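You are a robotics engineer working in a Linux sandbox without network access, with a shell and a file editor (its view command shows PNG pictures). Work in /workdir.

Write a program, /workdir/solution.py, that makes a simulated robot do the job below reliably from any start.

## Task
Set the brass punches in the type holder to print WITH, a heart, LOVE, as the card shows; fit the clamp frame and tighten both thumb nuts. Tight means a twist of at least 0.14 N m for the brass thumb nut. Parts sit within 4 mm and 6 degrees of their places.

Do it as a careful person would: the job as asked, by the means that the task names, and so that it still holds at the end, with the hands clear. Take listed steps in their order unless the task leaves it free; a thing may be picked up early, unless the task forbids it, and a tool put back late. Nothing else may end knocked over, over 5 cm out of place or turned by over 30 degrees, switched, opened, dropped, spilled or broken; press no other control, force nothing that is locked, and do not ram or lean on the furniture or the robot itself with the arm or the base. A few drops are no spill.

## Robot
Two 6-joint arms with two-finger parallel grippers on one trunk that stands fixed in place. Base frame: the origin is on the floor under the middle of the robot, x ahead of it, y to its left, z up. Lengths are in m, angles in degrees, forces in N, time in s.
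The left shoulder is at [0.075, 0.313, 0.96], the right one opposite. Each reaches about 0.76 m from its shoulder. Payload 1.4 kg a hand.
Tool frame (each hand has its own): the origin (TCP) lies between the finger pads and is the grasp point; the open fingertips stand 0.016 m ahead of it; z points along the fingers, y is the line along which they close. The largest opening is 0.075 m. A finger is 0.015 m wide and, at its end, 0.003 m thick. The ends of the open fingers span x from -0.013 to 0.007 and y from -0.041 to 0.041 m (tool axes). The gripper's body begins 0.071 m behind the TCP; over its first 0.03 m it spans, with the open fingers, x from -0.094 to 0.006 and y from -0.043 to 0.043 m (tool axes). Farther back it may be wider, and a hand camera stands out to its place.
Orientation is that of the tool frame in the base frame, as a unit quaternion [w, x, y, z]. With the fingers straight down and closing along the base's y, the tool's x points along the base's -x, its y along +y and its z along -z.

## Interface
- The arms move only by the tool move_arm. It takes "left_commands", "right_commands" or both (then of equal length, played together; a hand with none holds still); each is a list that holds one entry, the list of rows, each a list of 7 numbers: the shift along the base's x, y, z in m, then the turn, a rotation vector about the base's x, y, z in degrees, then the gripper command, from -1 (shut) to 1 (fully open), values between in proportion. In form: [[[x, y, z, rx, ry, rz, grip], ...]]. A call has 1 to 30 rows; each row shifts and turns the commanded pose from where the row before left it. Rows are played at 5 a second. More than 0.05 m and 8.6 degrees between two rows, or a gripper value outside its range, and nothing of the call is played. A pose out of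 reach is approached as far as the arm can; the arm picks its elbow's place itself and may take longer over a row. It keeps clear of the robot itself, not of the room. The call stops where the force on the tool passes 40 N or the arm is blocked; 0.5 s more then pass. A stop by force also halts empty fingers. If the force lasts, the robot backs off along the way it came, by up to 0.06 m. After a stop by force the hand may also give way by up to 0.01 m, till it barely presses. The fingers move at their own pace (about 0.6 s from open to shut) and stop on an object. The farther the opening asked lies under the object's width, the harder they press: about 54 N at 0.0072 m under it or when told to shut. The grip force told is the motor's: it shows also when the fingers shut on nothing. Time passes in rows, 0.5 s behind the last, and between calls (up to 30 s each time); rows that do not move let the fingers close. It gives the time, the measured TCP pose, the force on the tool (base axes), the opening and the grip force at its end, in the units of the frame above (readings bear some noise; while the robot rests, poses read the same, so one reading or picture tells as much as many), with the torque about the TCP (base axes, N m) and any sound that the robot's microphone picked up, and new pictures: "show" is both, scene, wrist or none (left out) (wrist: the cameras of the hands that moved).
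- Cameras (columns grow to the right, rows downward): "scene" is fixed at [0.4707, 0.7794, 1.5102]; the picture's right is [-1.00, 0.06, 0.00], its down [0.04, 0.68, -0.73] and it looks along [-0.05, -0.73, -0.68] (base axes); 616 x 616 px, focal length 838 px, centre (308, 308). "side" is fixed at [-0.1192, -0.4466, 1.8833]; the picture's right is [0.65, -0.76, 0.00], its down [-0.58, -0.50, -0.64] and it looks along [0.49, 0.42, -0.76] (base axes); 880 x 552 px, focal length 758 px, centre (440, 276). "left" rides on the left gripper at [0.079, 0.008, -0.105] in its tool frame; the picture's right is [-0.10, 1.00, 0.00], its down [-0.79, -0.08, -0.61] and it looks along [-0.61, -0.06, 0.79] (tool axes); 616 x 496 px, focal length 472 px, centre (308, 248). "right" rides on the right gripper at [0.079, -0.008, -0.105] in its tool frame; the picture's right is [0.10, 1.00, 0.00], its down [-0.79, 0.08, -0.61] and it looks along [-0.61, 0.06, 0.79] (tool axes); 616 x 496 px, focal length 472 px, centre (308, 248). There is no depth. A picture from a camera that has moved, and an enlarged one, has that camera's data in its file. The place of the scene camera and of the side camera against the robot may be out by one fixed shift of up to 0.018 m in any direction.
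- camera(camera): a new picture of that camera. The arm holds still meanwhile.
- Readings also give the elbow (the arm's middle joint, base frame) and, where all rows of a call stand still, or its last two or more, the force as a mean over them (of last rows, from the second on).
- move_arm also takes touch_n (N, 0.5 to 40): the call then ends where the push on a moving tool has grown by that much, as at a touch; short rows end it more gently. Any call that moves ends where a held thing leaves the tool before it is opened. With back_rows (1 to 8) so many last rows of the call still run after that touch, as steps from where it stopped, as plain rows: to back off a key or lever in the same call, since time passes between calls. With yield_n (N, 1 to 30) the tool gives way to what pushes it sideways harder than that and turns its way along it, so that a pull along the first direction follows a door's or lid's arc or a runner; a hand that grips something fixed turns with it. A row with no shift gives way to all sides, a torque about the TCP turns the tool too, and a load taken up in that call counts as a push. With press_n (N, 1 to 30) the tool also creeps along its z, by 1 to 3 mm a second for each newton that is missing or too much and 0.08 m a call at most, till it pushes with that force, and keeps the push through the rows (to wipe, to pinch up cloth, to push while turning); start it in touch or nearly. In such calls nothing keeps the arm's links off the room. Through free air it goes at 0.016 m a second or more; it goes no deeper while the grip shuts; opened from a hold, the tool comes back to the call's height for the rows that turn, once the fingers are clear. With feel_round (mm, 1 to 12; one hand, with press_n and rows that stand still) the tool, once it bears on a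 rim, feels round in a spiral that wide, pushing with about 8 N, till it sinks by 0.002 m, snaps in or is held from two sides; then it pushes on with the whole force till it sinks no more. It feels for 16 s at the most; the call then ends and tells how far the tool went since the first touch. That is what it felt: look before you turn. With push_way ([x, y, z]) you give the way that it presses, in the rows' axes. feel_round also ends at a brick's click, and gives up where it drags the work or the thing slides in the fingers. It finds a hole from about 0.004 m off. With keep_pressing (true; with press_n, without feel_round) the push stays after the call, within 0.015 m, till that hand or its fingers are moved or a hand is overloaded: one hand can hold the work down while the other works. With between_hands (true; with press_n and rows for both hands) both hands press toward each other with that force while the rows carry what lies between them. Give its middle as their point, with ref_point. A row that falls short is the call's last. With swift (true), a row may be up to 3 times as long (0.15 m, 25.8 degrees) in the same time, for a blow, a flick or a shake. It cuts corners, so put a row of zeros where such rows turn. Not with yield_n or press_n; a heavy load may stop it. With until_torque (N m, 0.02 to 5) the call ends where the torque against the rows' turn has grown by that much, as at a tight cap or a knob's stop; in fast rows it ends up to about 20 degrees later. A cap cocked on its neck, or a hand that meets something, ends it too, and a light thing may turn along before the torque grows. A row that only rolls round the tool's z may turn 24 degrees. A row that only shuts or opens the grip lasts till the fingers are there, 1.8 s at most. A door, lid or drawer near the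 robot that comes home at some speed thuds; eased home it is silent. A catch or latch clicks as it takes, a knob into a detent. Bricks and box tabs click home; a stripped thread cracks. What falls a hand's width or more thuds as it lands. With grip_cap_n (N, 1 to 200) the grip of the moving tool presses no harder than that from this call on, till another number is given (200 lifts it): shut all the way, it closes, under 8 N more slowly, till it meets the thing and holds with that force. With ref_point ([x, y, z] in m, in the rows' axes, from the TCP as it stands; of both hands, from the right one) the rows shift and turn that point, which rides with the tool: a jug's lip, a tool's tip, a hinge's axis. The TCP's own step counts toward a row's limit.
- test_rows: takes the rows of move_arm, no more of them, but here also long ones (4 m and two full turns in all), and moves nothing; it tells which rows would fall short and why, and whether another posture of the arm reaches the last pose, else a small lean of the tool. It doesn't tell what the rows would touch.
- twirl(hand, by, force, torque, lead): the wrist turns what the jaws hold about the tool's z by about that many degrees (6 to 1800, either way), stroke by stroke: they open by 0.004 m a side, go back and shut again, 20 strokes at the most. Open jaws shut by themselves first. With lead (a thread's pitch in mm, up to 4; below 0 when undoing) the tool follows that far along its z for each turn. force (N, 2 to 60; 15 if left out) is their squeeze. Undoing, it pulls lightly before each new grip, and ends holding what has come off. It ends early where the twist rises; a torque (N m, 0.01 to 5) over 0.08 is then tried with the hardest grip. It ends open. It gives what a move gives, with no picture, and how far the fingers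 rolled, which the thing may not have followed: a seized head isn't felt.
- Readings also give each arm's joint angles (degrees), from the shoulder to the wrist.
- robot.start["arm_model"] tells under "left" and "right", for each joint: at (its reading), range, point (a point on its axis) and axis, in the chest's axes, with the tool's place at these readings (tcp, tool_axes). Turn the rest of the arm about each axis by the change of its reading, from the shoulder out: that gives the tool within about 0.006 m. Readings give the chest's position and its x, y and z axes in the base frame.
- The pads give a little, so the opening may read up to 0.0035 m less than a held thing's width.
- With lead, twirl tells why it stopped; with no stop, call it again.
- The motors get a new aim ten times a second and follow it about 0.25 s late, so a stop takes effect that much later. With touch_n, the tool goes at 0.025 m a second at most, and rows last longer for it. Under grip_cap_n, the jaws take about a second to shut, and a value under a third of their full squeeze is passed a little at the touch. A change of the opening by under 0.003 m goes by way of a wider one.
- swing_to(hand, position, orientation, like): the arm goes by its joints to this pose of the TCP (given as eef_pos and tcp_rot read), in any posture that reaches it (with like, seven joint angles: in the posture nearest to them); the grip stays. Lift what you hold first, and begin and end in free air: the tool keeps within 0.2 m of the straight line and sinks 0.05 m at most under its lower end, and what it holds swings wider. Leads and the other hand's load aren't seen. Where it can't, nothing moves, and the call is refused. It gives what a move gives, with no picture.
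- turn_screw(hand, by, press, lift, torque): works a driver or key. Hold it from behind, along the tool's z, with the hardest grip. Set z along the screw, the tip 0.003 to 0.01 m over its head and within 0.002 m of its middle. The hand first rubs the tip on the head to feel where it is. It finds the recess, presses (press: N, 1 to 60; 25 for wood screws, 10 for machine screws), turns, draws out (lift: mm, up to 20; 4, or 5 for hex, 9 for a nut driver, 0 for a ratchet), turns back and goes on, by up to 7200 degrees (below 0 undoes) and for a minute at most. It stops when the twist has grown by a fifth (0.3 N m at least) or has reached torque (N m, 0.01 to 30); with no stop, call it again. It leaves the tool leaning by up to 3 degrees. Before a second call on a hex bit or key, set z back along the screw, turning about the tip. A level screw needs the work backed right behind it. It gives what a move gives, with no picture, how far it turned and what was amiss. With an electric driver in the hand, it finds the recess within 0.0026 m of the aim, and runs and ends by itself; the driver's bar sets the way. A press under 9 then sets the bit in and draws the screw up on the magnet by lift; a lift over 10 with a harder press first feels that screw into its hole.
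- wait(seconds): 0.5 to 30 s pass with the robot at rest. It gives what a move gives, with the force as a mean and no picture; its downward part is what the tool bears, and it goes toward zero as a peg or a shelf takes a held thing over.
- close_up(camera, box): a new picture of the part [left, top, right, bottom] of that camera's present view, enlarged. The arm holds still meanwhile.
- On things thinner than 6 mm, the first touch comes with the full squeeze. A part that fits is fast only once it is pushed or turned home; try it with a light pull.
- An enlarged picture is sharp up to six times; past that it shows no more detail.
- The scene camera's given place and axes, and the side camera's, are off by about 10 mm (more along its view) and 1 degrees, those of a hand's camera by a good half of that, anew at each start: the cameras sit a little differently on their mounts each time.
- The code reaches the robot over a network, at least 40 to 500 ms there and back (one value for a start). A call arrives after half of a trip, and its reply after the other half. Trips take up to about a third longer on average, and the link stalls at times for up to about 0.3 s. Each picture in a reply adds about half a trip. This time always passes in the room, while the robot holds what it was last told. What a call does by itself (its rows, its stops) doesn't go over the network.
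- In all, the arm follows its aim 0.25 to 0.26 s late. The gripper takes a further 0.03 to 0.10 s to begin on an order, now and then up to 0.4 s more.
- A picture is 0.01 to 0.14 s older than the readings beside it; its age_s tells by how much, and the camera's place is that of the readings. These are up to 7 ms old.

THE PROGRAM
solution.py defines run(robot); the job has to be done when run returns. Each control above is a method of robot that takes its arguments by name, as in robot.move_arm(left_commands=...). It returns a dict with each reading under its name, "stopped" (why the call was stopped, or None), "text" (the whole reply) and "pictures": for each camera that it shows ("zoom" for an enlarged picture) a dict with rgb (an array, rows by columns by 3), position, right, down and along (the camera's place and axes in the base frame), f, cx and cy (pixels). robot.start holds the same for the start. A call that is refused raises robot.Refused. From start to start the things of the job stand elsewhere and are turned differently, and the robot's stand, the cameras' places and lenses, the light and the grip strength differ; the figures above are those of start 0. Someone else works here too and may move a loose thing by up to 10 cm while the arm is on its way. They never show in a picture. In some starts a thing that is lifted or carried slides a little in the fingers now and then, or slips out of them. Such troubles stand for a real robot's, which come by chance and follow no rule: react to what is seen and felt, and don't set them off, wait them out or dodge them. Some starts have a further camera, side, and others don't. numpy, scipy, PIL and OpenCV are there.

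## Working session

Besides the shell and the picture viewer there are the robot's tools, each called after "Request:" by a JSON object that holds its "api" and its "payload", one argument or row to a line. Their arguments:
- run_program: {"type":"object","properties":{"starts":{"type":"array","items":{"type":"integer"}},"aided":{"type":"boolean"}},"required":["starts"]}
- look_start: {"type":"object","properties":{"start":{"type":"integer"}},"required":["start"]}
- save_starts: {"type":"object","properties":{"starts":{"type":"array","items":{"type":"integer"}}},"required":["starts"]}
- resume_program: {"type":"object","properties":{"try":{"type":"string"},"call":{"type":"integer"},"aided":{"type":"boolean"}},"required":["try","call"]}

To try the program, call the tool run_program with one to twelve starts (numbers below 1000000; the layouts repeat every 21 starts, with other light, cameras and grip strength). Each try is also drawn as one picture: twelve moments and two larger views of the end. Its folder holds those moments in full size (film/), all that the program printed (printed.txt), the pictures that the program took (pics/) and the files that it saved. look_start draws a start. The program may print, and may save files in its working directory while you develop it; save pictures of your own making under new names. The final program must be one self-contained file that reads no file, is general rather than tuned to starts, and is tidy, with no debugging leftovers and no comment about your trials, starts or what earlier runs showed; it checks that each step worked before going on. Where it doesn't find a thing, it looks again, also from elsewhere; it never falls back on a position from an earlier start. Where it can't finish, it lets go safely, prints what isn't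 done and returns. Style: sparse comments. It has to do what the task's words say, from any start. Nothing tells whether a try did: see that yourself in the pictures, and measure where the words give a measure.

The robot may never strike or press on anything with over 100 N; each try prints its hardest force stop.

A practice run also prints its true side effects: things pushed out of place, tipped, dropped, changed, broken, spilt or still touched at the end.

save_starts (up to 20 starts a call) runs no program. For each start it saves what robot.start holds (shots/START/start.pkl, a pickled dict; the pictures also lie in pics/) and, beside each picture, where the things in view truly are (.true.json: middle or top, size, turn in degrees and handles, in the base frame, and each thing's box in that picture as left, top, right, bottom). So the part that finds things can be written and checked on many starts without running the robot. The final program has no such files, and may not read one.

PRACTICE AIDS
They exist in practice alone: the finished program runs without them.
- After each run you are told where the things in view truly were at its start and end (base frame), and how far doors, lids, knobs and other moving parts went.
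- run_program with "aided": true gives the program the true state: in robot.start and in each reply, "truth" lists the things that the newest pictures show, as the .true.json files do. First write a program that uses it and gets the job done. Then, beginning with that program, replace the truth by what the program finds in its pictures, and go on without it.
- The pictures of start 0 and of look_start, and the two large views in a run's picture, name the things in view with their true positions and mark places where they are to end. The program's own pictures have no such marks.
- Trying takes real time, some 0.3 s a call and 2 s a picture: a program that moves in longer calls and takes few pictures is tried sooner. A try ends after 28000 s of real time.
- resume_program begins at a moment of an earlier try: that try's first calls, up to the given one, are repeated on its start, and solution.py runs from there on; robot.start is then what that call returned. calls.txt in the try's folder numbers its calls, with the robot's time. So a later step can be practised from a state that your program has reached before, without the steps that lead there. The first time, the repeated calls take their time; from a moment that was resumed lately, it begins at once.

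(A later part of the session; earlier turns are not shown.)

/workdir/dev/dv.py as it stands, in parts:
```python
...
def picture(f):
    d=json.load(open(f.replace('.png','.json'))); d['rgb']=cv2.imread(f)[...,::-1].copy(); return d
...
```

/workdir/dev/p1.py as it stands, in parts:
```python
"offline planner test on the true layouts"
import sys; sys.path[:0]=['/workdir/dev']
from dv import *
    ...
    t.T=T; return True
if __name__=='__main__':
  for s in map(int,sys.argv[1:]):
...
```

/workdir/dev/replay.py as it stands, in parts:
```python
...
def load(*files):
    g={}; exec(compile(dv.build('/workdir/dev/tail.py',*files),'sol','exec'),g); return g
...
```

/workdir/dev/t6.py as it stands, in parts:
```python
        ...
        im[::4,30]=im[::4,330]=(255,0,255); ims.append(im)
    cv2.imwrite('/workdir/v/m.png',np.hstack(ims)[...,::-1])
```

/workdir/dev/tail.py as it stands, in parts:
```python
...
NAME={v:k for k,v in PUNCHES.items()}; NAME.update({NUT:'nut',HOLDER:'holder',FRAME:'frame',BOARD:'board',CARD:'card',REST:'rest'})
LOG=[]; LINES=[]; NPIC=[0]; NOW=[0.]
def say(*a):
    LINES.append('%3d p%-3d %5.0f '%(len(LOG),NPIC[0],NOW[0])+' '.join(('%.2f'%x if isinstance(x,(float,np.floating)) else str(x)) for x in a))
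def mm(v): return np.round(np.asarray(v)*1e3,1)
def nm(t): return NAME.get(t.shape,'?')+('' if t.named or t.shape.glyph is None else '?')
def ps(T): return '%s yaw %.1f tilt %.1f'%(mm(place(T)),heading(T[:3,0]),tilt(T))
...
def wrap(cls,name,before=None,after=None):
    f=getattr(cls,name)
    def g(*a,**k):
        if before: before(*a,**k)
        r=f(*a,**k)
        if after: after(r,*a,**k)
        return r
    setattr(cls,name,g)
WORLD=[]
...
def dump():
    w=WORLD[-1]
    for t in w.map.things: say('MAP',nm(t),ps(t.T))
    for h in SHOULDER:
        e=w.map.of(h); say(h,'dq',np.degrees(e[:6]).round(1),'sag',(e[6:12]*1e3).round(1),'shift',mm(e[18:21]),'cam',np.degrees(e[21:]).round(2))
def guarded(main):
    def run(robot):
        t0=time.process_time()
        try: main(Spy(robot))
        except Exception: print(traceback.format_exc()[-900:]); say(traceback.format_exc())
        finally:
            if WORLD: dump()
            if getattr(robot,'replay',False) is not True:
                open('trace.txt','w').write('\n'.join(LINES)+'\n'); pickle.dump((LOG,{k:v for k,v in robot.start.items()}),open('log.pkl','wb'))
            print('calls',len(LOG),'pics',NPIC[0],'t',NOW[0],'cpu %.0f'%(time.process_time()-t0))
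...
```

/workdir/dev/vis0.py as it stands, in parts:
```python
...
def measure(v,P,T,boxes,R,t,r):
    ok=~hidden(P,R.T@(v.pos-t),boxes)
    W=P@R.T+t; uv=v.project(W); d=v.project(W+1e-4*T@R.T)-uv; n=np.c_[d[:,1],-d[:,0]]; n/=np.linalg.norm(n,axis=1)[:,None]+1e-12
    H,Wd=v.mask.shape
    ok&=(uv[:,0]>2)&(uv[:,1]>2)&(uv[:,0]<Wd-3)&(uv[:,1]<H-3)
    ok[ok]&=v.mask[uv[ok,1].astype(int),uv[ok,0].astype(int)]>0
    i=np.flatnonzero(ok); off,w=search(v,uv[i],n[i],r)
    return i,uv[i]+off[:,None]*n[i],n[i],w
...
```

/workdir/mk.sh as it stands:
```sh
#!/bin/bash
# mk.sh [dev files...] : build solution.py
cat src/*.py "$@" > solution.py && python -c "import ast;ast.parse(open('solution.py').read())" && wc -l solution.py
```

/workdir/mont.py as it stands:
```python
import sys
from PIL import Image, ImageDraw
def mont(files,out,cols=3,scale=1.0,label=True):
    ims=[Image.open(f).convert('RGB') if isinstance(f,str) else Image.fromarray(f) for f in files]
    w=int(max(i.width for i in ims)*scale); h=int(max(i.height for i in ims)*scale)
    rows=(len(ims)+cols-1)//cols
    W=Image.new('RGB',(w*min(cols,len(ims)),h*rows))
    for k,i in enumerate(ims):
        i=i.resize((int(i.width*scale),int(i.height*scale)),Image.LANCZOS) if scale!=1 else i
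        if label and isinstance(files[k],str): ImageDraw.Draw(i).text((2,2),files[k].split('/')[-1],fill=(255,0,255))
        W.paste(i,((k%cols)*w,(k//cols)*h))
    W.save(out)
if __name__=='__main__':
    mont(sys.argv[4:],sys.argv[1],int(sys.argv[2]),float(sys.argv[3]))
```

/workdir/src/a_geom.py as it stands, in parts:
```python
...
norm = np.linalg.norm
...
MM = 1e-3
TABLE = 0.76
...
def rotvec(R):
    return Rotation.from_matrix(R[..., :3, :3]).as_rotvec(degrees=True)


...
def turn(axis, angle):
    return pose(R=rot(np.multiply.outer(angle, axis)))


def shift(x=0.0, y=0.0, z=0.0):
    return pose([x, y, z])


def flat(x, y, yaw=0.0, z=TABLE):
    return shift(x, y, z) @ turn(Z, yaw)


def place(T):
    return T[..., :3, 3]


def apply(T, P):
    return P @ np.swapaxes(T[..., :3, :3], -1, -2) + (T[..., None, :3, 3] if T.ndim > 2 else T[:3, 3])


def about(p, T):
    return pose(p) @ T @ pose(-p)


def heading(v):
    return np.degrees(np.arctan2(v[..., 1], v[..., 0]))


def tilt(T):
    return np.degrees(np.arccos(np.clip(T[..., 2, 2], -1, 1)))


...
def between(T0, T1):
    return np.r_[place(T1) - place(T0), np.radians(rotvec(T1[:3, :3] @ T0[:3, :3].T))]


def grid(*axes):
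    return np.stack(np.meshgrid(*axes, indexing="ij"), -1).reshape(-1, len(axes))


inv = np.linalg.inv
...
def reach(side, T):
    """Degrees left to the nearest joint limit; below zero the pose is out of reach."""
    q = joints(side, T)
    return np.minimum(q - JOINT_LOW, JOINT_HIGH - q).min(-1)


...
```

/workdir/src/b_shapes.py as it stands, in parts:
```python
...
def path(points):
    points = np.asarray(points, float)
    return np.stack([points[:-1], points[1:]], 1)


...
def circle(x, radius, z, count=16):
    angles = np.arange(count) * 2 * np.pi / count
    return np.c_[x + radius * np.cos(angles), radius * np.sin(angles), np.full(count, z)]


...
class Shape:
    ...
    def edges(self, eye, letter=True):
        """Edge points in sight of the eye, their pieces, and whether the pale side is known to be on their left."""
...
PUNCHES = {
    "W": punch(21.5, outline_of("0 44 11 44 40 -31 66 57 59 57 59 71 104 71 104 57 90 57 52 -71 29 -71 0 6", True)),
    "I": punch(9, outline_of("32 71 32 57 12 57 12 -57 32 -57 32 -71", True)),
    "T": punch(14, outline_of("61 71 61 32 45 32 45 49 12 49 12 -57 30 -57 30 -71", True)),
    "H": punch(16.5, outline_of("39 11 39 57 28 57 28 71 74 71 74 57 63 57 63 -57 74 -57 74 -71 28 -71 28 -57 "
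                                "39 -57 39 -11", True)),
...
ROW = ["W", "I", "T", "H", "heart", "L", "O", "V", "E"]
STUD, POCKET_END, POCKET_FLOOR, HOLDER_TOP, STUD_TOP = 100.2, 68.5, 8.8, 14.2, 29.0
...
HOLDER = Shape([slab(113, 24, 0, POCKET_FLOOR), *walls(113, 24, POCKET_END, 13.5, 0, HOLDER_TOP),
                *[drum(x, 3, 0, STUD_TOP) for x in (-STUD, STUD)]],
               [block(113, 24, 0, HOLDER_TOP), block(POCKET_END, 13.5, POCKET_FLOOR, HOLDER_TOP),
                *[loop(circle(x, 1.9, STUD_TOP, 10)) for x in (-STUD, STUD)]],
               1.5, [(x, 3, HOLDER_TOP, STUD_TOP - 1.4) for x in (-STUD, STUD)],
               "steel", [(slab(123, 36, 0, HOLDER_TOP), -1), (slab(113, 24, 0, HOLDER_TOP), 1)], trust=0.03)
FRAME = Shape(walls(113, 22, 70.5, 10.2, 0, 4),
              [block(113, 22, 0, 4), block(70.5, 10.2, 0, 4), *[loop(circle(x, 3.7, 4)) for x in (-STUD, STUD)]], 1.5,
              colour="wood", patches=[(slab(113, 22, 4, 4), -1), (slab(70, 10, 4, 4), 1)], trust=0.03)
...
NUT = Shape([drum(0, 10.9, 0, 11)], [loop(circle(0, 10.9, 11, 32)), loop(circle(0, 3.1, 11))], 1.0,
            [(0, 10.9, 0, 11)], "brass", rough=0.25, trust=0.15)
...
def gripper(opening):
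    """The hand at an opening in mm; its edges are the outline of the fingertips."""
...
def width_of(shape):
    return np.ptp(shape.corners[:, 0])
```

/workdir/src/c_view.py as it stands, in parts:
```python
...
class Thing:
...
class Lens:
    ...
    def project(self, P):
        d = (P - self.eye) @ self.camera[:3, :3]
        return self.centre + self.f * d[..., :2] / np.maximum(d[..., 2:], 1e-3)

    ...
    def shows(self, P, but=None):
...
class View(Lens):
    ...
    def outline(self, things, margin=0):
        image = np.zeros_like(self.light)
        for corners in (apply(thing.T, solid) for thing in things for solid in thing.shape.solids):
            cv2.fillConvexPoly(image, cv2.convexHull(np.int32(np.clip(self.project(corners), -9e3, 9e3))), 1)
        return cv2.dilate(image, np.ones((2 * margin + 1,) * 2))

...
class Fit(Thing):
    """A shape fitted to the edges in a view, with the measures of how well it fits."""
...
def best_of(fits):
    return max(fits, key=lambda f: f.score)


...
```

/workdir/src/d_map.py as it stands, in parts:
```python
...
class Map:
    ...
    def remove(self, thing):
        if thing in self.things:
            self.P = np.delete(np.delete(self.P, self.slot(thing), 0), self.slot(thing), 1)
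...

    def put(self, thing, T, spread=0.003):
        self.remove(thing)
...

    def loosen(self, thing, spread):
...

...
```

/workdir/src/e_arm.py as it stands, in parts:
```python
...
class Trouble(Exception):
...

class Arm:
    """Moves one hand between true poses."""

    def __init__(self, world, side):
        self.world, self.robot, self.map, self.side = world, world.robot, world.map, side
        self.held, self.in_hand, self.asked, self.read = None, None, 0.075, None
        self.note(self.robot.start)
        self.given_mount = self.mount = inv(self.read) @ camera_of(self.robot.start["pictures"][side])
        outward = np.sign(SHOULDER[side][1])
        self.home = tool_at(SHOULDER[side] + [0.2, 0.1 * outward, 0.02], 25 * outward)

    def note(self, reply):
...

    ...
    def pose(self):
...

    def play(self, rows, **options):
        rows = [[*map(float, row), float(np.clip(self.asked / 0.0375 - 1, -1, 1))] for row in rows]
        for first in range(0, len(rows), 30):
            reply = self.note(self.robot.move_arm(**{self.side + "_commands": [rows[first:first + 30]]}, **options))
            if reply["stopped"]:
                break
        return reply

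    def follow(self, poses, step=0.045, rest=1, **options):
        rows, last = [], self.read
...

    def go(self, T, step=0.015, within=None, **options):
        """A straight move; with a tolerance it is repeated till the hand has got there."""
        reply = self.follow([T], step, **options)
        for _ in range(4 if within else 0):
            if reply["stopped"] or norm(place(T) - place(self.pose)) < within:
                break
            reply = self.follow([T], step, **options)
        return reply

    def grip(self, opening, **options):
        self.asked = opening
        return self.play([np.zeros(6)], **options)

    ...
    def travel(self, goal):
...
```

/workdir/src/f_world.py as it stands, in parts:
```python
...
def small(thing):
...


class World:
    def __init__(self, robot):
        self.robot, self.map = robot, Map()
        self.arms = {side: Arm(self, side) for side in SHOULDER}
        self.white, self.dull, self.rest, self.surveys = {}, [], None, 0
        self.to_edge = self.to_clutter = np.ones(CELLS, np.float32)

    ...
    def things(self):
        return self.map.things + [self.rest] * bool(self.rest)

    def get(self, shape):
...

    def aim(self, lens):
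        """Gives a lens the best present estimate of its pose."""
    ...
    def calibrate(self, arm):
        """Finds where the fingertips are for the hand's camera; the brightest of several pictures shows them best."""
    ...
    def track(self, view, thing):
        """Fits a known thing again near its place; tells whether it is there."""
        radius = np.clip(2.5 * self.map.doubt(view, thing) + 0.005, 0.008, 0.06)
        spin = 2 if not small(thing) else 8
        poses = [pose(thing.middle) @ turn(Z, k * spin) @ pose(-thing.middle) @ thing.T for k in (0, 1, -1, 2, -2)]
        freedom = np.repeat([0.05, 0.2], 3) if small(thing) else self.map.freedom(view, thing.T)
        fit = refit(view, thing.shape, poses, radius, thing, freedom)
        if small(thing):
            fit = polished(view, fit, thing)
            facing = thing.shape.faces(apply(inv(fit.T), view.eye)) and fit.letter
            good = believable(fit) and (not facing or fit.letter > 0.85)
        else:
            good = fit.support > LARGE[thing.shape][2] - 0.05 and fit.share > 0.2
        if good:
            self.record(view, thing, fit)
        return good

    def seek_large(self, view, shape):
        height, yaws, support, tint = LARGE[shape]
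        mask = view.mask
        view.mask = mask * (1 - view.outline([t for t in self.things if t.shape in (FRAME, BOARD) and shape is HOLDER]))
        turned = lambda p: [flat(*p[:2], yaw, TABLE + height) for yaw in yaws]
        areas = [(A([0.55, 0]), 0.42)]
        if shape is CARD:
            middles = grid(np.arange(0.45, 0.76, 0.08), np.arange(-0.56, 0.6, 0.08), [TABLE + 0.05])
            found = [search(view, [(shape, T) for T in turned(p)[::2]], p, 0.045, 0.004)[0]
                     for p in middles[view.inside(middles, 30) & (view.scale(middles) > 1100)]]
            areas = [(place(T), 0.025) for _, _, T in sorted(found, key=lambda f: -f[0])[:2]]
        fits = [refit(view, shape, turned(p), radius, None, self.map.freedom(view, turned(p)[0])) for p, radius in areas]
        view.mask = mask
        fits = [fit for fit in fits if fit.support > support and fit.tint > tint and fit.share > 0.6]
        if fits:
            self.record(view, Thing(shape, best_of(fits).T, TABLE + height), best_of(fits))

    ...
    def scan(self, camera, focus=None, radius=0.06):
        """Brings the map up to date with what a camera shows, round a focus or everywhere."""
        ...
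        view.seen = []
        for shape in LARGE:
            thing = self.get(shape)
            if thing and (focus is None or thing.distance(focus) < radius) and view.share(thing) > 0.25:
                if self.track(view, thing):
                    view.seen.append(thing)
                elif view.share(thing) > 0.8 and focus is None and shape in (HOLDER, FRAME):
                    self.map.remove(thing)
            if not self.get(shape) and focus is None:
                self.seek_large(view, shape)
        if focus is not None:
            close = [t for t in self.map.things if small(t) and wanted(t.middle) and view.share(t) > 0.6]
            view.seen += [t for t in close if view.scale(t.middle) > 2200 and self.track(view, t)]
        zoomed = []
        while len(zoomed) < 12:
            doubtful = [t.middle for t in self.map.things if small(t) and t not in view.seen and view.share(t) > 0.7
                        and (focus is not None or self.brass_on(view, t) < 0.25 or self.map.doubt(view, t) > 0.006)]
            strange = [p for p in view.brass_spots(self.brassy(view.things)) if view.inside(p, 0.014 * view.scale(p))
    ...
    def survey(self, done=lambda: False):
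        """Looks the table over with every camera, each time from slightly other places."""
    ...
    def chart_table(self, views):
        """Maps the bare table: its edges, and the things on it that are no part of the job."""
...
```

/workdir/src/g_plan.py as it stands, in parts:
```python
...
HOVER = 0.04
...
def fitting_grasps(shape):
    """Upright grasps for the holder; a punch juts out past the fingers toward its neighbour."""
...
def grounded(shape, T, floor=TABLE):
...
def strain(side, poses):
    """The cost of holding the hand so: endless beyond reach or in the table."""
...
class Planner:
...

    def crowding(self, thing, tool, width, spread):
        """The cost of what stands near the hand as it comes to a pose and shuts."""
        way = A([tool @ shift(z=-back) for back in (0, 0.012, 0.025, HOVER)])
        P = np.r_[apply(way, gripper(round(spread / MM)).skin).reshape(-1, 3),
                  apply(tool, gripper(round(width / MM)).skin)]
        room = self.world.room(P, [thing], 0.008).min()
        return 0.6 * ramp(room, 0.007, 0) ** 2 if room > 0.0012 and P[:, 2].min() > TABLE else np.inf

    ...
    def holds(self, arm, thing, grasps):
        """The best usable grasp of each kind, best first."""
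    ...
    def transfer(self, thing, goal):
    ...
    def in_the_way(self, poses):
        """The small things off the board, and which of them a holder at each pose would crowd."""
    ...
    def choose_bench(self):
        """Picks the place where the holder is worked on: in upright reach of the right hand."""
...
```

```bash
cd /workdir; python - <<'E'
p='/workdir/src/e_arm.py'; s=open(p).read()
s=s.replace('''class Arm:
''','''class Slipped(Trouble):
    pass


class Arm:
''')
s=s.replace('''        self.held, self.in_hand, self.asked, self.read = None, None, 0.075, None
''','''        self.held, self.in_hand, self.least, self.asked, self.read = None, None, 0.0, 0.075, None
''')
s=s.replace('''            if reply["stopped"]:
                break
        return reply

    def follow''','''            if self.held and self.opening < self.least:
                raise Slipped("the %s hand lost what it held" % self.side)
            if reply["stopped"]:
                break
        return reply

    def follow''')
old=s[s.index("    def go(self"):s.index("    def grip(self")]
s=s.replace(old,'''    def go(self, T, step=0.012, within=0.006):
        """A straight move, corrected till the hand is within a tolerance; tells whether nothing held it up."""
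        for _ in range(5):
            stopped = self.follow([T], step)["stopped"]
            miss = norm(place(T) - place(self.pose))
            if stopped or not within < miss < 0.006:
                break
        return not stopped and miss < 0.006

    def push(self, *shifts, step=0.003, **options):
        """Shifts the commanded pose, whatever the hand touches."""
        rows = []
        for d in shifts:
            count = int(norm(d) / step) + 1
            rows += [np.r_[d, 0, 0, 0] / count] * count
        return self.play(rows + [np.zeros(6)], **options)

''')
open(p,'w').write(s)

p='/workdir/src/f_world.py'; s=open(p).read()
s=s.replace('''        self.white, self.dull, self.rest, self.surveys = {}, [], None, 0
''','''        self.white, self.dull, self.rest, self.surveys, self.fitted = {}, [], None, 0, {}
''')
s=s.replace('''        return self.map.things + [self.rest] * bool(self.rest)
''','''        """What lies loose, the frame's rest, and the parts that ride on the holder."""
        holder = self.get(HOLDER)
        for part, seat in self.fitted.items() if holder else ():
            part.T = holder.T @ seat
        return self.map.things + [self.rest] * bool(self.rest) + list(self.fitted) * bool(holder)
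''')
s=s.replace('''            if not self.get(shape) and focus is None:
''','''            if not self.get(shape) and focus is None and all(part.shape is not shape for part in self.fitted):
''')
s=s.replace('''    def seek_large(self''','''    def measure(self, view, thing, nudges):
        """The pose of a held or fitted part as the view shows it, or None."""
        fits = []
        for T in [thing.T] + nudges:
            fits.append(Fit(view, thing.shape, T, but=thing, freedom=np.repeat([0.004, 0.15], 3)))
            if fits[-1].support > 0.75 and (fits[-1].letter > 0.9 or not thing.shape.glyph):
                break
        fit = best_of(fits)
        self.last_fit = fit
        return fit.T if fit.support > 0.55 or (fit.support > 0.35 and fit.letter > 0.85) else None

    def seek_large(self''')
s=s.replace("poses = [pose(thing.middle) @ turn(Z, k * spin) @ pose(-thing.middle) @ thing.T for k in (0, 1, -1, 2, -2)]","poses = [about(thing.middle, turn(Z, k * spin)) @ thing.T for k in (0, 1, -1, 2, -2)]")
open(p,'w').write(s)
E
cat > src/h_job.py <<'E'
# ---------------------------------------------------------------- the job

FRAME_SEAT, NUT_SEAT, TWIST = 14.8, 18.8, 0.2


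class Job:
    def __init__(self, robot):
        self.robot, self.world = robot, World(robot)
        self.map, self.planner, self.right = self.world.map, Planner(self.world), self.world.arms["right"]
        self.tight = []

    def fitted(self, test):
        return [part for part in self.world.fitted if test(part.shape)]

    def loose(self, shape):
        """The loose things that are, or may be, of a shape; the likeliest first."""
        world = self.world
        if world.get(shape) or shape.radius > 0.03:
            return [world.get(shape)] * bool(world.get(shape))
        return sorted((t for t in self.map.things if t.shape is shape or (shape.glyph and t.shape.glyph and not t.named)),
                      key=lambda t: abs(width_of(t.shape) - width_of(shape)))

    def find(self, shape):
        for _ in range(3):
            if not self.loose(shape):
                self.world.survey(lambda: self.loose(shape))
        if not self.loose(shape):
            raise Trouble("a part is nowhere to be seen")
        return self.loose(shape)[0]

    def look(self, arm, thing):
        """Measures a thing afresh with a hand's camera; gives the view, or None if it does not show there."""
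        self.map.loosen(thing, [0.002, 0.002, 0.0003, 0, 0, 0.0005 / thing.shape.radius])
        view = self.world.scan(arm.side, thing.middle, 0.05)
        return view if thing in view.seen else None

    def check_hold(self, arm, view):
        """Measures how the held thing sits in the fingers; tells whether it could."""
        tool, thing = self.world.aim(view).hand.T, arm.held
        slides = [shift(x, 0, z) @ about(0.011 * Z, turn(Y, a)) for x, z, a in grid([0, -0.003, 0.003], [0, 0.004], [0, -12, 12])]
        T = self.world.measure(view, thing, [tool @ slide @ arm.in_hand for slide in slides[1:]])
        if T is not None:
            arm.in_hand = inv(tool) @ T
        return T is not None

    # ------------------------------------------------------------ picking up and setting down

    def take(self, thing, plan):
        arm, grasp, back = plan.arm, plan.grasp, shift(z=-HOVER)
        failure = thing, arm, grasp.kind
        self.planner.failures[failure] += 0.02
        arm.asked = plan.spread
        arm.travel(thing.T @ grasp.pick @ back)
        if not self.look(arm, thing):
            self.planner.failures[failure] += 0.4
            arm.travel(shift(z=0.05) @ arm.pose)
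            if thing not in self.map.things or not self.look(arm, thing):
                self.map.remove(thing)
                self.world.scan(arm.side)
            return False
        goal = thing.T @ grasp.pick
        off = between(arm.pose, goal @ back)
        if norm(off[:3]) > 0.008 or norm(off[3:]) > 0.1 or np.isinf(
                self.planner.crowding(thing, goal, grasp.width, plan.spread, 0.0005)) or reach(arm.side, goal) < -3:
            return False
        if arm.go(goal @ shift(z=-0.028), within=0.0015) and arm.go(goal, within=0.0008):
            arm.grip(0)
            if max(0.003, grasp.width - 0.006) < arm.opening < grasp.width + 0.009:
                self.map.remove(thing)
                arm.held, arm.in_hand, arm.least = thing, inv(grasp.hold), max(0.002, arm.opening - 0.009)
                arm.push(0.028 * Z, step=0.007)
                return True
            arm.grip(plan.spread)
        self.planner.failures[failure] += 0.5
        arm.go(goal @ back)
        return False

    def let_go(self, arm, gap=0.01):
        thing, arm.held = arm.held, None
        thing.T = arm.pose @ arm.in_hand
        arm.grip(min(0.075, arm.opening + 0.002 + gap))
        arm.go(arm.pose @ shift(z=-HOVER), step=0.008)
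        return thing

    def set_down(self, arm, plan):
        thing = arm.held
        arm.travel(shift(z=0.035) @ plan.release @ plan.grasp.hold)
        view = self.world.scan(arm.side, apply(plan.release, thing.shape.middle), 0.05)
        self.check_hold(arm, view)
        tools = [plan.release @ inv(arm.in_hand), plan.release @ plan.grasp.hold]
        tools = [grounded(thing.shape, tool @ arm.in_hand, TABLE - 0.0003) @ inv(arm.in_hand) for tool in tools]
        tool = tools[int(np.isinf(strain(arm.side, shift(z=0.002) @ tools[0])))]
        arm.go(shift(z=0.01) @ tool, within=0.003)
        arm.go(tool, step=0.004)
        self.let_go(arm)
        T = thing.T
        if tilt(T) < 45:
            T = flat(*T[:2, 3], heading(T[:3, 0]))
        self.map.put(thing, T)
        self.look(arm, thing)

    def shuttle(self, thing):
        """Brings a small thing a step nearer to being fitted; if it is hemmed in, a neighbour goes first."""
        spares = [shape for name, shape in PUNCHES.items() if name not in ROW]
        others = [t for t in self.map.things if small(t) and t is not thing and t.moves < 6
                  and not (t.named and t.shape in spares) and norm(t.middle - thing.middle) < 0.16]
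        for each in [thing] + sorted(others, key=lambda t: norm(t.middle - thing.middle) + 0.1 * t.moves):
            plan = each.moves < 9 and self.planner.shuttle(each)
            if plan:
                if self.take(each, plan):
                    each.moves += 1
                    self.set_down(plan.arm, plan)
                return
        raise Trouble("a part cannot be taken where it lies")

    def fetch(self, thing):
        """Takes a small thing as it is needed for fitting, or works toward that; tells whether it is in the hand."""
        ready = tilt(thing.T) < 14 and (thing.named or thing.shape is NUT)
        plans = self.planner.holds(self.right, thing, fitting_grasps(thing.shape)) if ready else []
        if plans and plans[0].cost < 1:
            return self.take(thing, plans[0])
        self.shuttle(thing)
        return False

    # ------------------------------------------------------------ the steps

    def bring_holder(self, holder):
        planner = self.planner
        loose, (crowded,) = planner.in_the_way(planner.bench.T[None])
        if crowded.any():
            return self.shuttle(loose[crowded.argmax()])
        plan = planner.transfer(holder, planner.bench.T)
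        if not plan:
            raise Trouble("the holder cannot be brought within reach")
        if self.take(holder, plan):
            self.set_down(plan.arm, plan)

    def set_punch(self, punch, holder):
        arm, world, width = self.right, self.world, width_of(punch.shape)
        row = self.fitted(lambda shape: shape.glyph)
        flip = turn(Z, 0 if arm.in_hand[0, 0] > 0 else 180)

        def tool(x, z):
            end = world.fitted[row[-1]][0, 3] - width_of(row[-1].shape) / 2 if row else POCKET_END * MM
            self.gap = min(0.002, (end - width + POCKET_END * MM) / 2)
            return holder.T @ shift(end - self.gap - width / 2 + x, 0, POCKET_FLOOR * MM + z) @ flip @ inv(arm.in_hand)

        arm.travel(tool(-0.002, 0.034))
        view = self.look(arm, holder)
        self.check_hold(arm, view)
        arm.go(tool(-0.002, 0.028), within=0.0012)
        arm.go(tool(-0.0015, 0.009), within=0.002)
        view = self.look(arm, holder)
        self.check_hold(arm, view)
        arm.go(tool(0, 0.0075), within=0.0004)
        height = lambda: (place(arm.pose) - place(tool(0, 0)))[2]
        along, across = holder.T[:3, 0], holder.T[:3, 1]
        arm.push(-(height() + 0.002) * Z)
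        for size in (0.0015, 0.003):
            if height() > 0.0025:
                arm.push(size * across, -2 * size * across, size * across, step=0.001)
        if height() > 0.0025:
            arm.play([np.zeros(6)] * 2, press_n=8, feel_round=3)
        arm.push(0.0015 * Z, (self.gap + 0.001) * along, step=0.0015)
        self.let_go(arm, 0.008)
        world.fitted[punch] = inv(holder.T) @ punch.T
        view = self.look(arm, holder)
        T = world.measure(world.aim(view), punch, [])
        if T is not None:
            world.fitted[punch] = inv(holder.T) @ T

    def step(self):
        """Does the next thing that is needed; tells whether there was any."""
        holder, planner = self.find(HOLDER), self.planner
        row = self.fitted(lambda shape: shape.glyph)
        if not planner.bench:
            self.find(FRAME)
            planner.choose_bench()
        if norm(apply(holder.T, HOLDER.corners) - apply(planner.bench.T, HOLDER.corners), axis=1).max() > 0.015:
            self.bring_holder(holder)
        elif len(row) < len(ROW):
            punch = self.find(PUNCHES[ROW[len(row)]])
            if self.fetch(punch):
                self.set_punch(punch, holder)
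        else:
            return False
        return True

    def begin(self):
        for arm in self.world.arms.values():
            self.world.calibrate(arm)
        self.world.chart_table(self.world.survey())

    def work(self):
        for _ in range(120):
            if not self.step():
                return


E
python - <<'E'
p='/workdir/src/g_plan.py'; s=open(p).read()
s=s.replace("def crowding(self, thing, tool, width, spread):","def crowding(self, thing, tool, width, spread, least=0.0012):").replace("if room > 0.0012 and P[:, 2].min() > TABLE else","if room > least and P[:, 2].min() > TABLE - 0.002 + least else")
open(p,'w').write(s)
E
cat > dev/jobtail.py <<'E'
import io
JOB=[]; CK={}
SHAPES={id(k):v for k,v in NAME.items()}
def freeze(job):
    class P(pickle.Pickler):
        def persistent_id(s,o):
            if isinstance(o,Shape): return SHAPES.get(id(o),'x')
            if isinstance(o,Spy): return 'robot'
            if isinstance(o,type) and o.__name__ in CLASSES: return 'cls'+o.__name__
    b=io.BytesIO(); P(b).dump(job); return b.getvalue()
CLASSES={c.__name__:c for c in (Job,World,Map,Arm,Planner,Thing,Fit)}
def thaw(data,robot):
    class U(pickle.Unpickler):
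        def persistent_load(s,k): return robot if k=='robot' else CLASSES[k[3:]] if k.startswith('cls') else {v:q for q,v in NAME.items()}.get(k)
    return U(io.BytesIO(data)).load()
def gs(p,t): return '%s lean %.0f slant %.0f w%.1f sp%.0f k%d c%.2f'%(p.arm.side,180-tilt(t.T@p.grasp.pick),norm(rotvec(p.grasp.pick@inv(p.grasp.hold))),p.grasp.width*1e3,p.spread*1e3,p.grasp.kind,p.cost)
def checkpoint(job):
    job.world.last_fit=None; CK[BASE[0]+len(LOG)]=freeze(job); say('CK',BASE[0]+len(LOG))
BASE=[0]
wrap(Job,'step',before=checkpoint)
wrap(Job,'take',before=lambda s,t,p: say('TAKE',nm(t),ps(t.T),gs(p,t),'' if p.release is None else '-> '+ps(p.release)),after=lambda r,s,t,p: say('  took' if r else '  NOT TAKEN','op',p.arm.opening*1e3))
wrap(Job,'check_hold',before=lambda s,a,v: setattr(s,'_ih',a.in_hand),after=lambda r,s,a,v: say('  hold',r,'d',mm(place(a.in_hand)-place(s._ih)),rotvec(a.in_hand@inv(s._ih)).round(1),'sup',s.world.last_fit.support,'let',float(s.world.last_fit.letter),'sh',s.world.last_fit.share))
wrap(Job,'set_punch',before=lambda s,p,h: say('SET',nm(p)),after=lambda r,s,p,h: say('  set',nm(p),ps(s.world.fitted[p]) if p in s.world.fitted else 'FAILED','sup',s.world.last_fit.support,'let',float(s.world.last_fit.letter)))
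wrap(Planner,'choose_bench',after=lambda r,s: say('BENCH',ps(s.bench.T),r))
def _rel(a):
    h=a.world.get(HOLDER)
    return '' if not (a.held and h and norm(place(h.T)-place(a.pose))<.13) else 'in holder %s %s'%(mm(place(inv(h.T)@a.pose@a.in_hand)),rotvec(inv(h.T)@a.pose@a.in_hand).round(1))
wrap(Arm,'go',before=lambda a,T,*x,**k: setattr(a,'_n',len(LOG)),after=lambda r,a,T,*x,**k: say('    go',r,'n',len(LOG)-a._n,'err',mm(place(a.pose)-place(T)),'%.1f'%norm(rotvec(a.pose@inv(T))),'F',a.force.round(),_rel(a)))
wrap(Arm,'push',after=lambda r,a,*d,**k: say('    push',mm(d).tolist(),'F',a.force.round(),_rel(a)))
def finish():
    pickle.dump(CK,open('ck.pkl','wb'))
def resumed(robot,run,call):
    job=thaw(pickle.load(open('/workdir/runs/%s/ck.pkl'%run,'rb'))[call],robot); BASE[0]=call; WORLD.append(job.world)
    for a in job.world.arms.values():
        if a.side+'_eef_pos' in robot.start: a.note(robot.start)
    return job
E
cat > dev/y2.py <<'E'
def main(robot):
    job=Job(robot)
    try:
        job.begin()
        while len(job.world.fitted)<3 and len(LOG)<330 and job.step(): pass
        checkpoint(job)
    finally: finish()
run=guarded(main)
E
./mk.sh dev/tail.py dev/jobtail.py dev/y2.py
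```

```text
1670 solution.py
```

Request:
{"api": "run_program", "payload": {
  "starts": [0],
  "aided": true
}}

```text
start 0: the program ran to its end; ended at 121 s after 78 calls; force stops 0; side effects: none; picture: runs/014_start0/film.png
truly, at the start (base frame, m): type holder middle [0.653, -0.032, 0.775], turned -92.0 degrees; letter w punch middle [0.486, 0.035, 0.772], turned 25.0 degrees; letter i punch middle [0.543, 0.3, 0.764], turned 102.0 degrees; letter t punch middle [0.46, 0.216, 0.772], turned -91.0 degrees; letter h punch middle [0.495, 0.157, 0.783], turned 78.0 degrees; heart punch middle [0.686, 0.246, 0.772], turned -48.0 degrees; letter l punch middle [0.533, 0.344, 0.772], turned -162.0 degrees; letter o punch middle [0.682, 0.143, 0.772], turned -15.0 degrees; letter v punch middle [0.614, 0.34, 0.772], turned 82.0 degrees; letter e punch middle [0.451, 0.236, 0.766], turned -117.0 degrees; clamp frame middle [0.56, -0.036, 0.774], turned -94.0 degrees; brass thumb nut middle [0.492, -0.052, 0.765], turned 175.0 degrees; brass thumb nut middle [0.489, -0.164, 0.765], turned -24.0 degrees; frame rest middle [0.56, -0.036, 0.766], turned -94.0 degrees; setting card middle [0.634, -0.247, 0.815], turned -95.0 degrees; letter n punch middle [0.568, 0.181, 0.78], turned -90.0 degrees
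truly, at the end (base frame, m): type holder middle [0.652, -0.032, 0.775], turned -92.0 degrees; letter w punch middle [0.486, 0.035, 0.772], turned 25.0 degrees; letter i punch middle [0.543, 0.3, 0.764], turned 102.0 degrees; letter t punch middle [0.46, 0.216, 0.772], turned -91.0 degrees; letter h punch middle [0.495, 0.157, 0.783], turned 78.0 degrees; heart punch middle [0.686, 0.246, 0.772], turned -48.0 degrees; letter l punch middle [0.533, 0.344, 0.772], turned -162.0 degrees; letter o punch middle [0.682, 0.143, 0.772], turned -15.0 degrees; letter v punch middle [0.614, 0.34, 0.772], turned 82.0 degrees; letter e punch middle [0.451, 0.236, 0.766], turned -117.0 degrees; clamp frame middle [0.56, -0.036, 0.774], turned -94.0 degrees; brass thumb nut middle [0.492, -0.052, 0.765], turned 175.0 degrees; brass thumb nut middle [0.489, -0.164, 0.765], turned -24.0 degrees; frame rest middle [0.56, -0.036, 0.766], turned -94.0 degrees; setting card middle [0.634, -0.247, 0.815], turned -95.0 degrees; varnish brush middle [0.82, -0.035, 0.765], turned 9.0 degrees
)<3 and len(LOG)<330 and job.step(): pass
                                                       ~~~~~~~~^^
  File "solution.py", line 1602, in g
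    r=f(*a,**k)
  File "solution.py", line 1554, in step
    self.bring_holder(holder)
    ~~~~~~~~~~~~~~~~~^^^^^^^^
  File "solution.py", line 1509, in bring_holder
    if self.take(holder, plan):
       ~~~~~~~~~^^^^^^^^^^^^^^
  File "solution.py", line 1602, in g
    r=f(*a,**k)
  File "solution.py", line 1445, in take
    arm.push(0.028 * Z, step=0.007)
    ~~~~~~~~^^^^^^^^^^^^^^^^^^^^^^^
  File "solution.py", line 1602, in g
    r=f(*a,**k)
  File "solution.py", line 806, in push
    return self.play(rows + [np.zeros(6)], **options)
           ~~~~~~~~~^^^^^^^^^^^^^^^^^^^^^^^^^^^^^^^^^
  File "solution.py", line 777, in play
    raise Slipped("the %s hand lost what it held" % self.side)
<run_path>.Slipped: the right hand lost what it held

calls 78 pics 38 t 121.3 cpu 36
```

```bash
cd /workdir; grep -vE ' saw | NEW |MAP' runs/014_start0/trace.txt | cut -c1-230 | head -50; ls runs/014_start0/pics | grep png | tail -8
```

```text
  5 p2       8 mount left [ 1.9  4.4 -1.3] [-0.22 -0.13  0.15]
 10 p4      16 mount right [ 0.5 -6.  -4.9] [-0.37 -0.06  0.42]
 40 p24     62   miss r frame
 40 p24     62   miss r holder
 43 p27     62   miss r nut
 45 p28     67   miss r holder
 51 p31     78 CK 51
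 57 p34     85   miss s nut
 58 p35     85   miss s nut
 58 p35     85 BENCH [ 452. -164.  760.] yaw -90.0 tilt 0.0 1.59
 58 p35     85 TAKE holder [671.3 -28.  760. ] yaw -91.6 tilt 0.0 right lean 30 slant 30 w10.5 sp22 k102 c0.98 -> [ 452. -164.  760.] yaw -90.0 tilt 0.0
 60 p36     93   NOT TAKEN op 23.00
 60 p36     93 CK 60
 60 p36     93 TAKE holder [650.7 -35.7 760. ] yaw -93.2 tilt 0.0 right lean 20 slant 20 w10.5 sp22 k102 c0.91 -> [ 452. -164.  760.] yaw -90.0 tilt 0.0
 65 p37     99     go True n 3 err [-0.3  0.2  0.7] 0.2 F [ 8.  3. -1.] 
 66 p37    100     go False n 1 err [5.9 1.8 6.6] 1.6 F [-7. -3.  1.] 
 67 p37    102     go True n 1 err [-0.8 -1.4 -0.1] 0.7 F [-5. -4.  1.] 
 67 p37    102   NOT TAKEN op 23.00
 67 p37    102 CK 67
 67 p37    102 TAKE holder [653.5 -41.2 760. ] yaw -92.6 tilt 0.0 right lean 35 slant 35 w10.5 sp18 k108 c1.09 -> [ 452. -164.  760.] yaw -90.0 tilt 0.0
 72 p38    114     go True n 2 err [-0.1 -0.2  0.2] 0.1 F [-8. -6. -0.] 
 76 p38    118     go True n 4 err [-0.4 -0.   0. ] 0.3 F [11.  7. -2.] 
 78 p38    121    ## move_arm stopped in row 6 (right hand): the held thing left the tool; the commanded pose is now the measured one ['stopped in row 6 (right hand): the held thing left the tool; the commanded pose is now the mea
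 78 p38    121 Traceback (most recent call last):
  File "solution.py", line 1619, in run
    try: main(Spy(robot))
         ~~~~^^^^^^^^^^^^
  File "solution.py", line 1667, in main
    while len(job.world.fitted)<3 and len(LOG)<330 and job.step(): pass
                                                       ~~~~~~~~^^
  File "solution.py", line 1602, in g
    r=f(*a,**k)
  File "solution.py", line 1554, in step
    self.bring_holder(holder)
    ~~~~~~~~~~~~~~~~~^^^^^^^^
  File "solution.py", line 1509, in bring_holder
    if self.take(holder, plan):
       ~~~~~~~~~^^^^^^^^^^^^^^
  File "solution.py", line 1602, in g
    r=f(*a,**k)
  File "solution.py", line 1445, in take
    arm.push(0.028 * Z, step=0.007)
    ~~~~~~~~^^^^^^^^^^^^^^^^^^^^^^^
  File "solution.py", line 1602, in g
    r=f(*a,**k)
  File "solution.py", line 806, in push
    return self.play(rows + [np.zeros(6)], **options)
           ~~~~~~~~~^^^^^^^^^^^^^^^^^^^^^^^^^^^^^^^^^
  File "solution.py", line 777, in play
    raise Slipped("the %s hand lost what it held" % self.side)
062_right.png
067_scene.png
068_zoom.png
069_zoom.png
070_zoom.png
073_right.png
075_right.png
085_right.png
```

```bash
cd /workdir; grep -E ' saw | NEW |miss|MAP' runs/014_start0/trace.txt | cut -c1-150 | tail -42
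```

```text
 40 p24     62   saw r board [584.6 208.9 760. ] yaw 90.9 tilt 0.0 d [ 1.6  3.8 -0. ] sup 0.60 tint 0.69 let 0.00 sh 0.86
 40 p24     62   miss r frame
 40 p24     62   miss r holder
 41 p25     62   saw r W [483.3  31.6 767. ] yaw 25.4 tilt 1.6 d [-21.8  -9.2   7. ] sup 0.84 tint 0.84 let 0.96 sh 1.00
 42 p26     62   saw r nut [ 489.6 -165.   760.1] yaw -0.2 tilt 0.1 d [-22.2  -5.    0. ] sup 0.83 tint 0.93 let 0.00 sh 0.92
 43 p27     62   miss r nut
 43 p27     62   NEW r nut [494.2 -50.5 760.1] yaw 2.8 tilt 0.1 d [-18.3  -4.1   0. ] sup 0.75 tint 0.92 let 0.00 sh 1.00
 45 p28     67   saw r board [584.2 208.4 760. ] yaw 90.8 tilt 0.0 d [-0.2  0.2 -0. ] sup 0.96 tint 0.90 let 0.00 sh 0.24
 45 p28     67   miss r holder
 45 p28     67   NEW r card [ 650.  -254.5  760. ] yaw -95.3 tilt 0.0 d [-0.  0.  0.] sup 0.70 tint 0.86 let 0.00 sh 0.95
 47 p29     71   saw r card [ 645.4 -252.7  760. ] yaw -94.2 tilt 0.0 d [-4.6  1.8  0. ] sup 0.83 tint 0.87 let 0.00 sh 0.94
 49 p30     74   saw r card [ 644.1 -252.8  760. ] yaw -94.5 tilt 0.0 d [-1.3 -0.1 -0. ] sup 0.93 tint 0.80 let 0.00 sh 0.64
 55 p32     85   saw s board [583.9 208.3 760. ] yaw 90.8 tilt 0.0 d [-0.1 -0.2 -0. ] sup 0.94 tint 0.91 let 0.00 sh 1.00
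 55 p32     85   NEW s frame [578.8 -30.9 772. ] yaw -93.1 tilt 0.0 d [-0.  0.  0.] sup 0.87 tint 0.64 let 0.00 sh 1.00
 55 p32     85   NEW s holder [673.9 -27.3 760. ] yaw -91.4 tilt 0.0 d [ 0. -0. -0.] sup 0.69 tint 0.87 let 0.00 sh 1.00
 55 p32     85   saw s card [ 653.  -251.7  760. ] yaw -93.3 tilt 0.0 d [ 9.1  1.1 -0. ] sup 0.74 tint 0.49 let 0.00 sh 1.00
 56 p33     85   saw s A [643.5 269.9 774.5] yaw -89.4 tilt 0.3 d [ 7.1  4.1 -0.2] sup 0.90 tint 0.72 let 0.94 sh 1.00
 57 p34     85   miss s nut
 57 p34     85   NEW s nut [ 507.3 -160.3  760. ] yaw -2.7 tilt 0.0 d [16.5  0.6  0. ] sup 0.90 tint 0.89 let 0.00 sh 1.00
 58 p35     85   saw s W [501.8  40.4 760. ] yaw 25.3 tilt 0.0 d [10.5 -0.4 -0.2] sup 0.97 tint 0.84 let 0.94 sh 0.71
 58 p35     85   miss s nut
 58 p35     85   NEW s nut [509.  -46.5 760. ] yaw 2.3 tilt 0.0 d [13.9  1.2 -0. ] sup 0.90 tint 0.90 let 0.00 sh 1.00
 60 p36     93   saw r holder [650.7 -35.7 760. ] yaw -93.2 tilt 0.0 d [-20.6  -7.7   0. ] sup 0.56 tint 0.85 let 0.00 sh 0.53
 62 p37     95   saw r holder [653.5 -41.2 760. ] yaw -92.6 tilt 0.0 d [ 2.8 -5.5  0. ] sup 0.53 tint 0.76 let 0.00 sh 0.59
 70 p38    112   saw r holder [652.2 -38.  760. ] yaw -92.2 tilt 0.0 d [-1.3  3.2 -0. ] sup 0.49 tint 0.70 let 0.00 sh 0.52
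 78 p38    121 MAP board [582.8 208.3 760. ] yaw 90.6 tilt 0.1
 78 p38    121 MAP T [474.  223.7 760.1] yaw -90.6 tilt 0.3
 78 p38    121 MAP E? [474.5 250.1 766.4] yaw 170.7 tilt 88.9
 78 p38    121 MAP I [559.8 297.5 764.5] yaw 45.4 tilt 90.0
 78 p38    121 MAP O [698.9 151.6 759.9] yaw -13.8 tilt 0.1
 78 p38    121 MAP heart [701.5 256.  759.9] yaw -48.0 tilt 0.1
 78 p38    121 MAP V [627.5 349.4 760. ] yaw 82.7 tilt 0.0
 78 p38    121 MAP H [508.  163.3 769.7] yaw 78.4 tilt 9.3
 78 p38    121 MAP N [582.9 190.7 770.4] yaw 90.7 tilt 0.4
 78 p38    121 MAP F [645.5 190.6 769.2] yaw -89.2 tilt 1.3
 78 p38    121 MAP L [546.2 353.3 760. ] yaw -161.8 tilt 0.0
 78 p38    121 MAP card [ 653.9 -251.7  760. ] yaw -93.2 tilt 0.0
 78 p38    121 MAP frame [576.7 -30.8 772. ] yaw -93.3 tilt 0.0
 78 p38    121 MAP A [643.7 270.4 774.4] yaw -89.3 tilt 0.3
 78 p38    121 MAP nut [ 507.8 -159.9  760. ] yaw -2.7 tilt 0.0
 78 p38    121 MAP W [502.2  40.8 760. ] yaw 25.3 tilt 0.0
 78 p38    121 MAP nut [509.4 -46.2 760. ] yaw 2.4 tilt 0.0
```

```bash
cd /workdir; cat >> dev/tail.py <<'E'
SNAP={}
def snap(v,extra=()):
    w=WORLD[-1]; w.aim(v)
    SNAP[v.index]=dict(camera=v.camera,name=v.name,white=w.white[v.name],hand=v.hand and (v.hand.T,v.opening),things=[(NAME.get(t.shape),t.T.copy()) for t in v.things],extra=[(NAME.get(t.shape),t.T.copy()) for t in extra])
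def _viewed(v,s,*a,**k): v.index=NPIC[0]; snap(v)
wrap(World,'view',after=_viewed)
wrap(World,'scan',after=lambda v,s,*a,**k: snap(v))
wrap(World,'measure',after=lambda r,s,v,*a,**k: snap(v,[s.last_fit]))
E
sed -i "s/pickle.dump((LOG,{k:v for k,v in robot.start.items()}),open('log.pkl','wb'))/pickle.dump((LOG,{k:v for k,v in robot.start.items()}),open('log.pkl','wb')); pickle.dump(SNAP,open('snap.pkl','wb'))/" dev/tail.py
cat > dev/ov.py <<'E'
"ov.py RUN scale cols idx... : pictures (index = pN of the trace) with the map drawn over them -> v/m.png"
import sys; sys.path[:0]=['/workdir/dev']
from dv import *
SH={v:k for k,v in NAME.items()}
def files(run): return [f for f in sorted(glob.glob('/workdir/runs/%s/pics/*.png'%run),key=lambda f:int(f.split('/')[-1].split('_')[0])) if '/000_' not in f]
def load(run,k):
    s=pickle.load(open('/workdir/runs/%s/snap.pkl'%run,'rb'))[k]; p=picture(files(run)[k-1]); v=View(p,s['white']); v.rgb=p['rgb']; v.camera=s['camera']; v.name=s['name']
    v.things=[Thing(SH[n],T) for n,T in s['things']]; v.extra=[Thing(SH[n],T) for n,T in s['extra']]
    if s['hand']: v.hand=Thing(gripper(round(s['hand'][1]/MM,1)),s['hand'][0]); v.mask-=v.outline([v.hand],int(.008*v.f))
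    return v
def paint(v,things,S=1,col=(255,0,255),img=None,gamma=.7):
    if img is None: img=cv2.resize(np.uint8(255*(v.rgb/255)**gamma),None,fx=S,fy=S,interpolation=cv2.INTER_CUBIC if S>=1 else cv2.INTER_AREA)
    for t in things:
        if not hasattr(t.shape,'dots'): continue
        P=apply(t.T,t.shape.edges(apply(inv(t.T),v.eye))[0])
        if t is not v.hand: P=P[v.shows(P,next((q for q in v.things if q.shape is t.shape and norm(q.middle-t.middle)<.015),t))]
        for u in (v.project(P)+.5)*S-.5:
            if abs(u).max()<1e4: cv2.circle(img,(int(round(u[0])),int(round(u[1]))),int(S>1.4),col,-1)
    return img
def sheet(ims,cols):
    h=max(i.shape[0] for i in ims); w=max(i.shape[1] for i in ims); ims=[np.pad(i,((0,h-i.shape[0]),(0,w-i.shape[1]),(0,0))) for i in ims]; ims+=[0*ims[0]]*(-len(ims)%cols)
    cv2.imwrite('/workdir/v/m.png',np.vstack([np.hstack(ims[k:k+cols]) for k in range(0,len(ims),cols)])[...,::-1])
if __name__=='__main__':
    run,S,cols=sys.argv[1],float(sys.argv[2]),int(sys.argv[3]); ims=[]
    for k in sys.argv[4:]:
        v=load(run,int(k.rstrip('n'))); im=paint(v,[] if k[-1]=='n' else v.things+[v.hand]*bool(v.hand),S)
        if k[-1]!='n': paint(v,v.extra,S,(0,255,0),im)
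        cv2.putText(im,k,(5,22),0,.8,(255,255,0),2); ims.append(im)
    sheet(ims,cols)
E
python - <<'E'
import cv2,numpy as np
ims=[cv2.imread('/workdir/runs/014_start0/pics/%03d_right.png'%k) for k in (73,75,85)]
cv2.imwrite('/workdir/v/m.png',np.hstack(ims))
E
```

```text
(no output)
```

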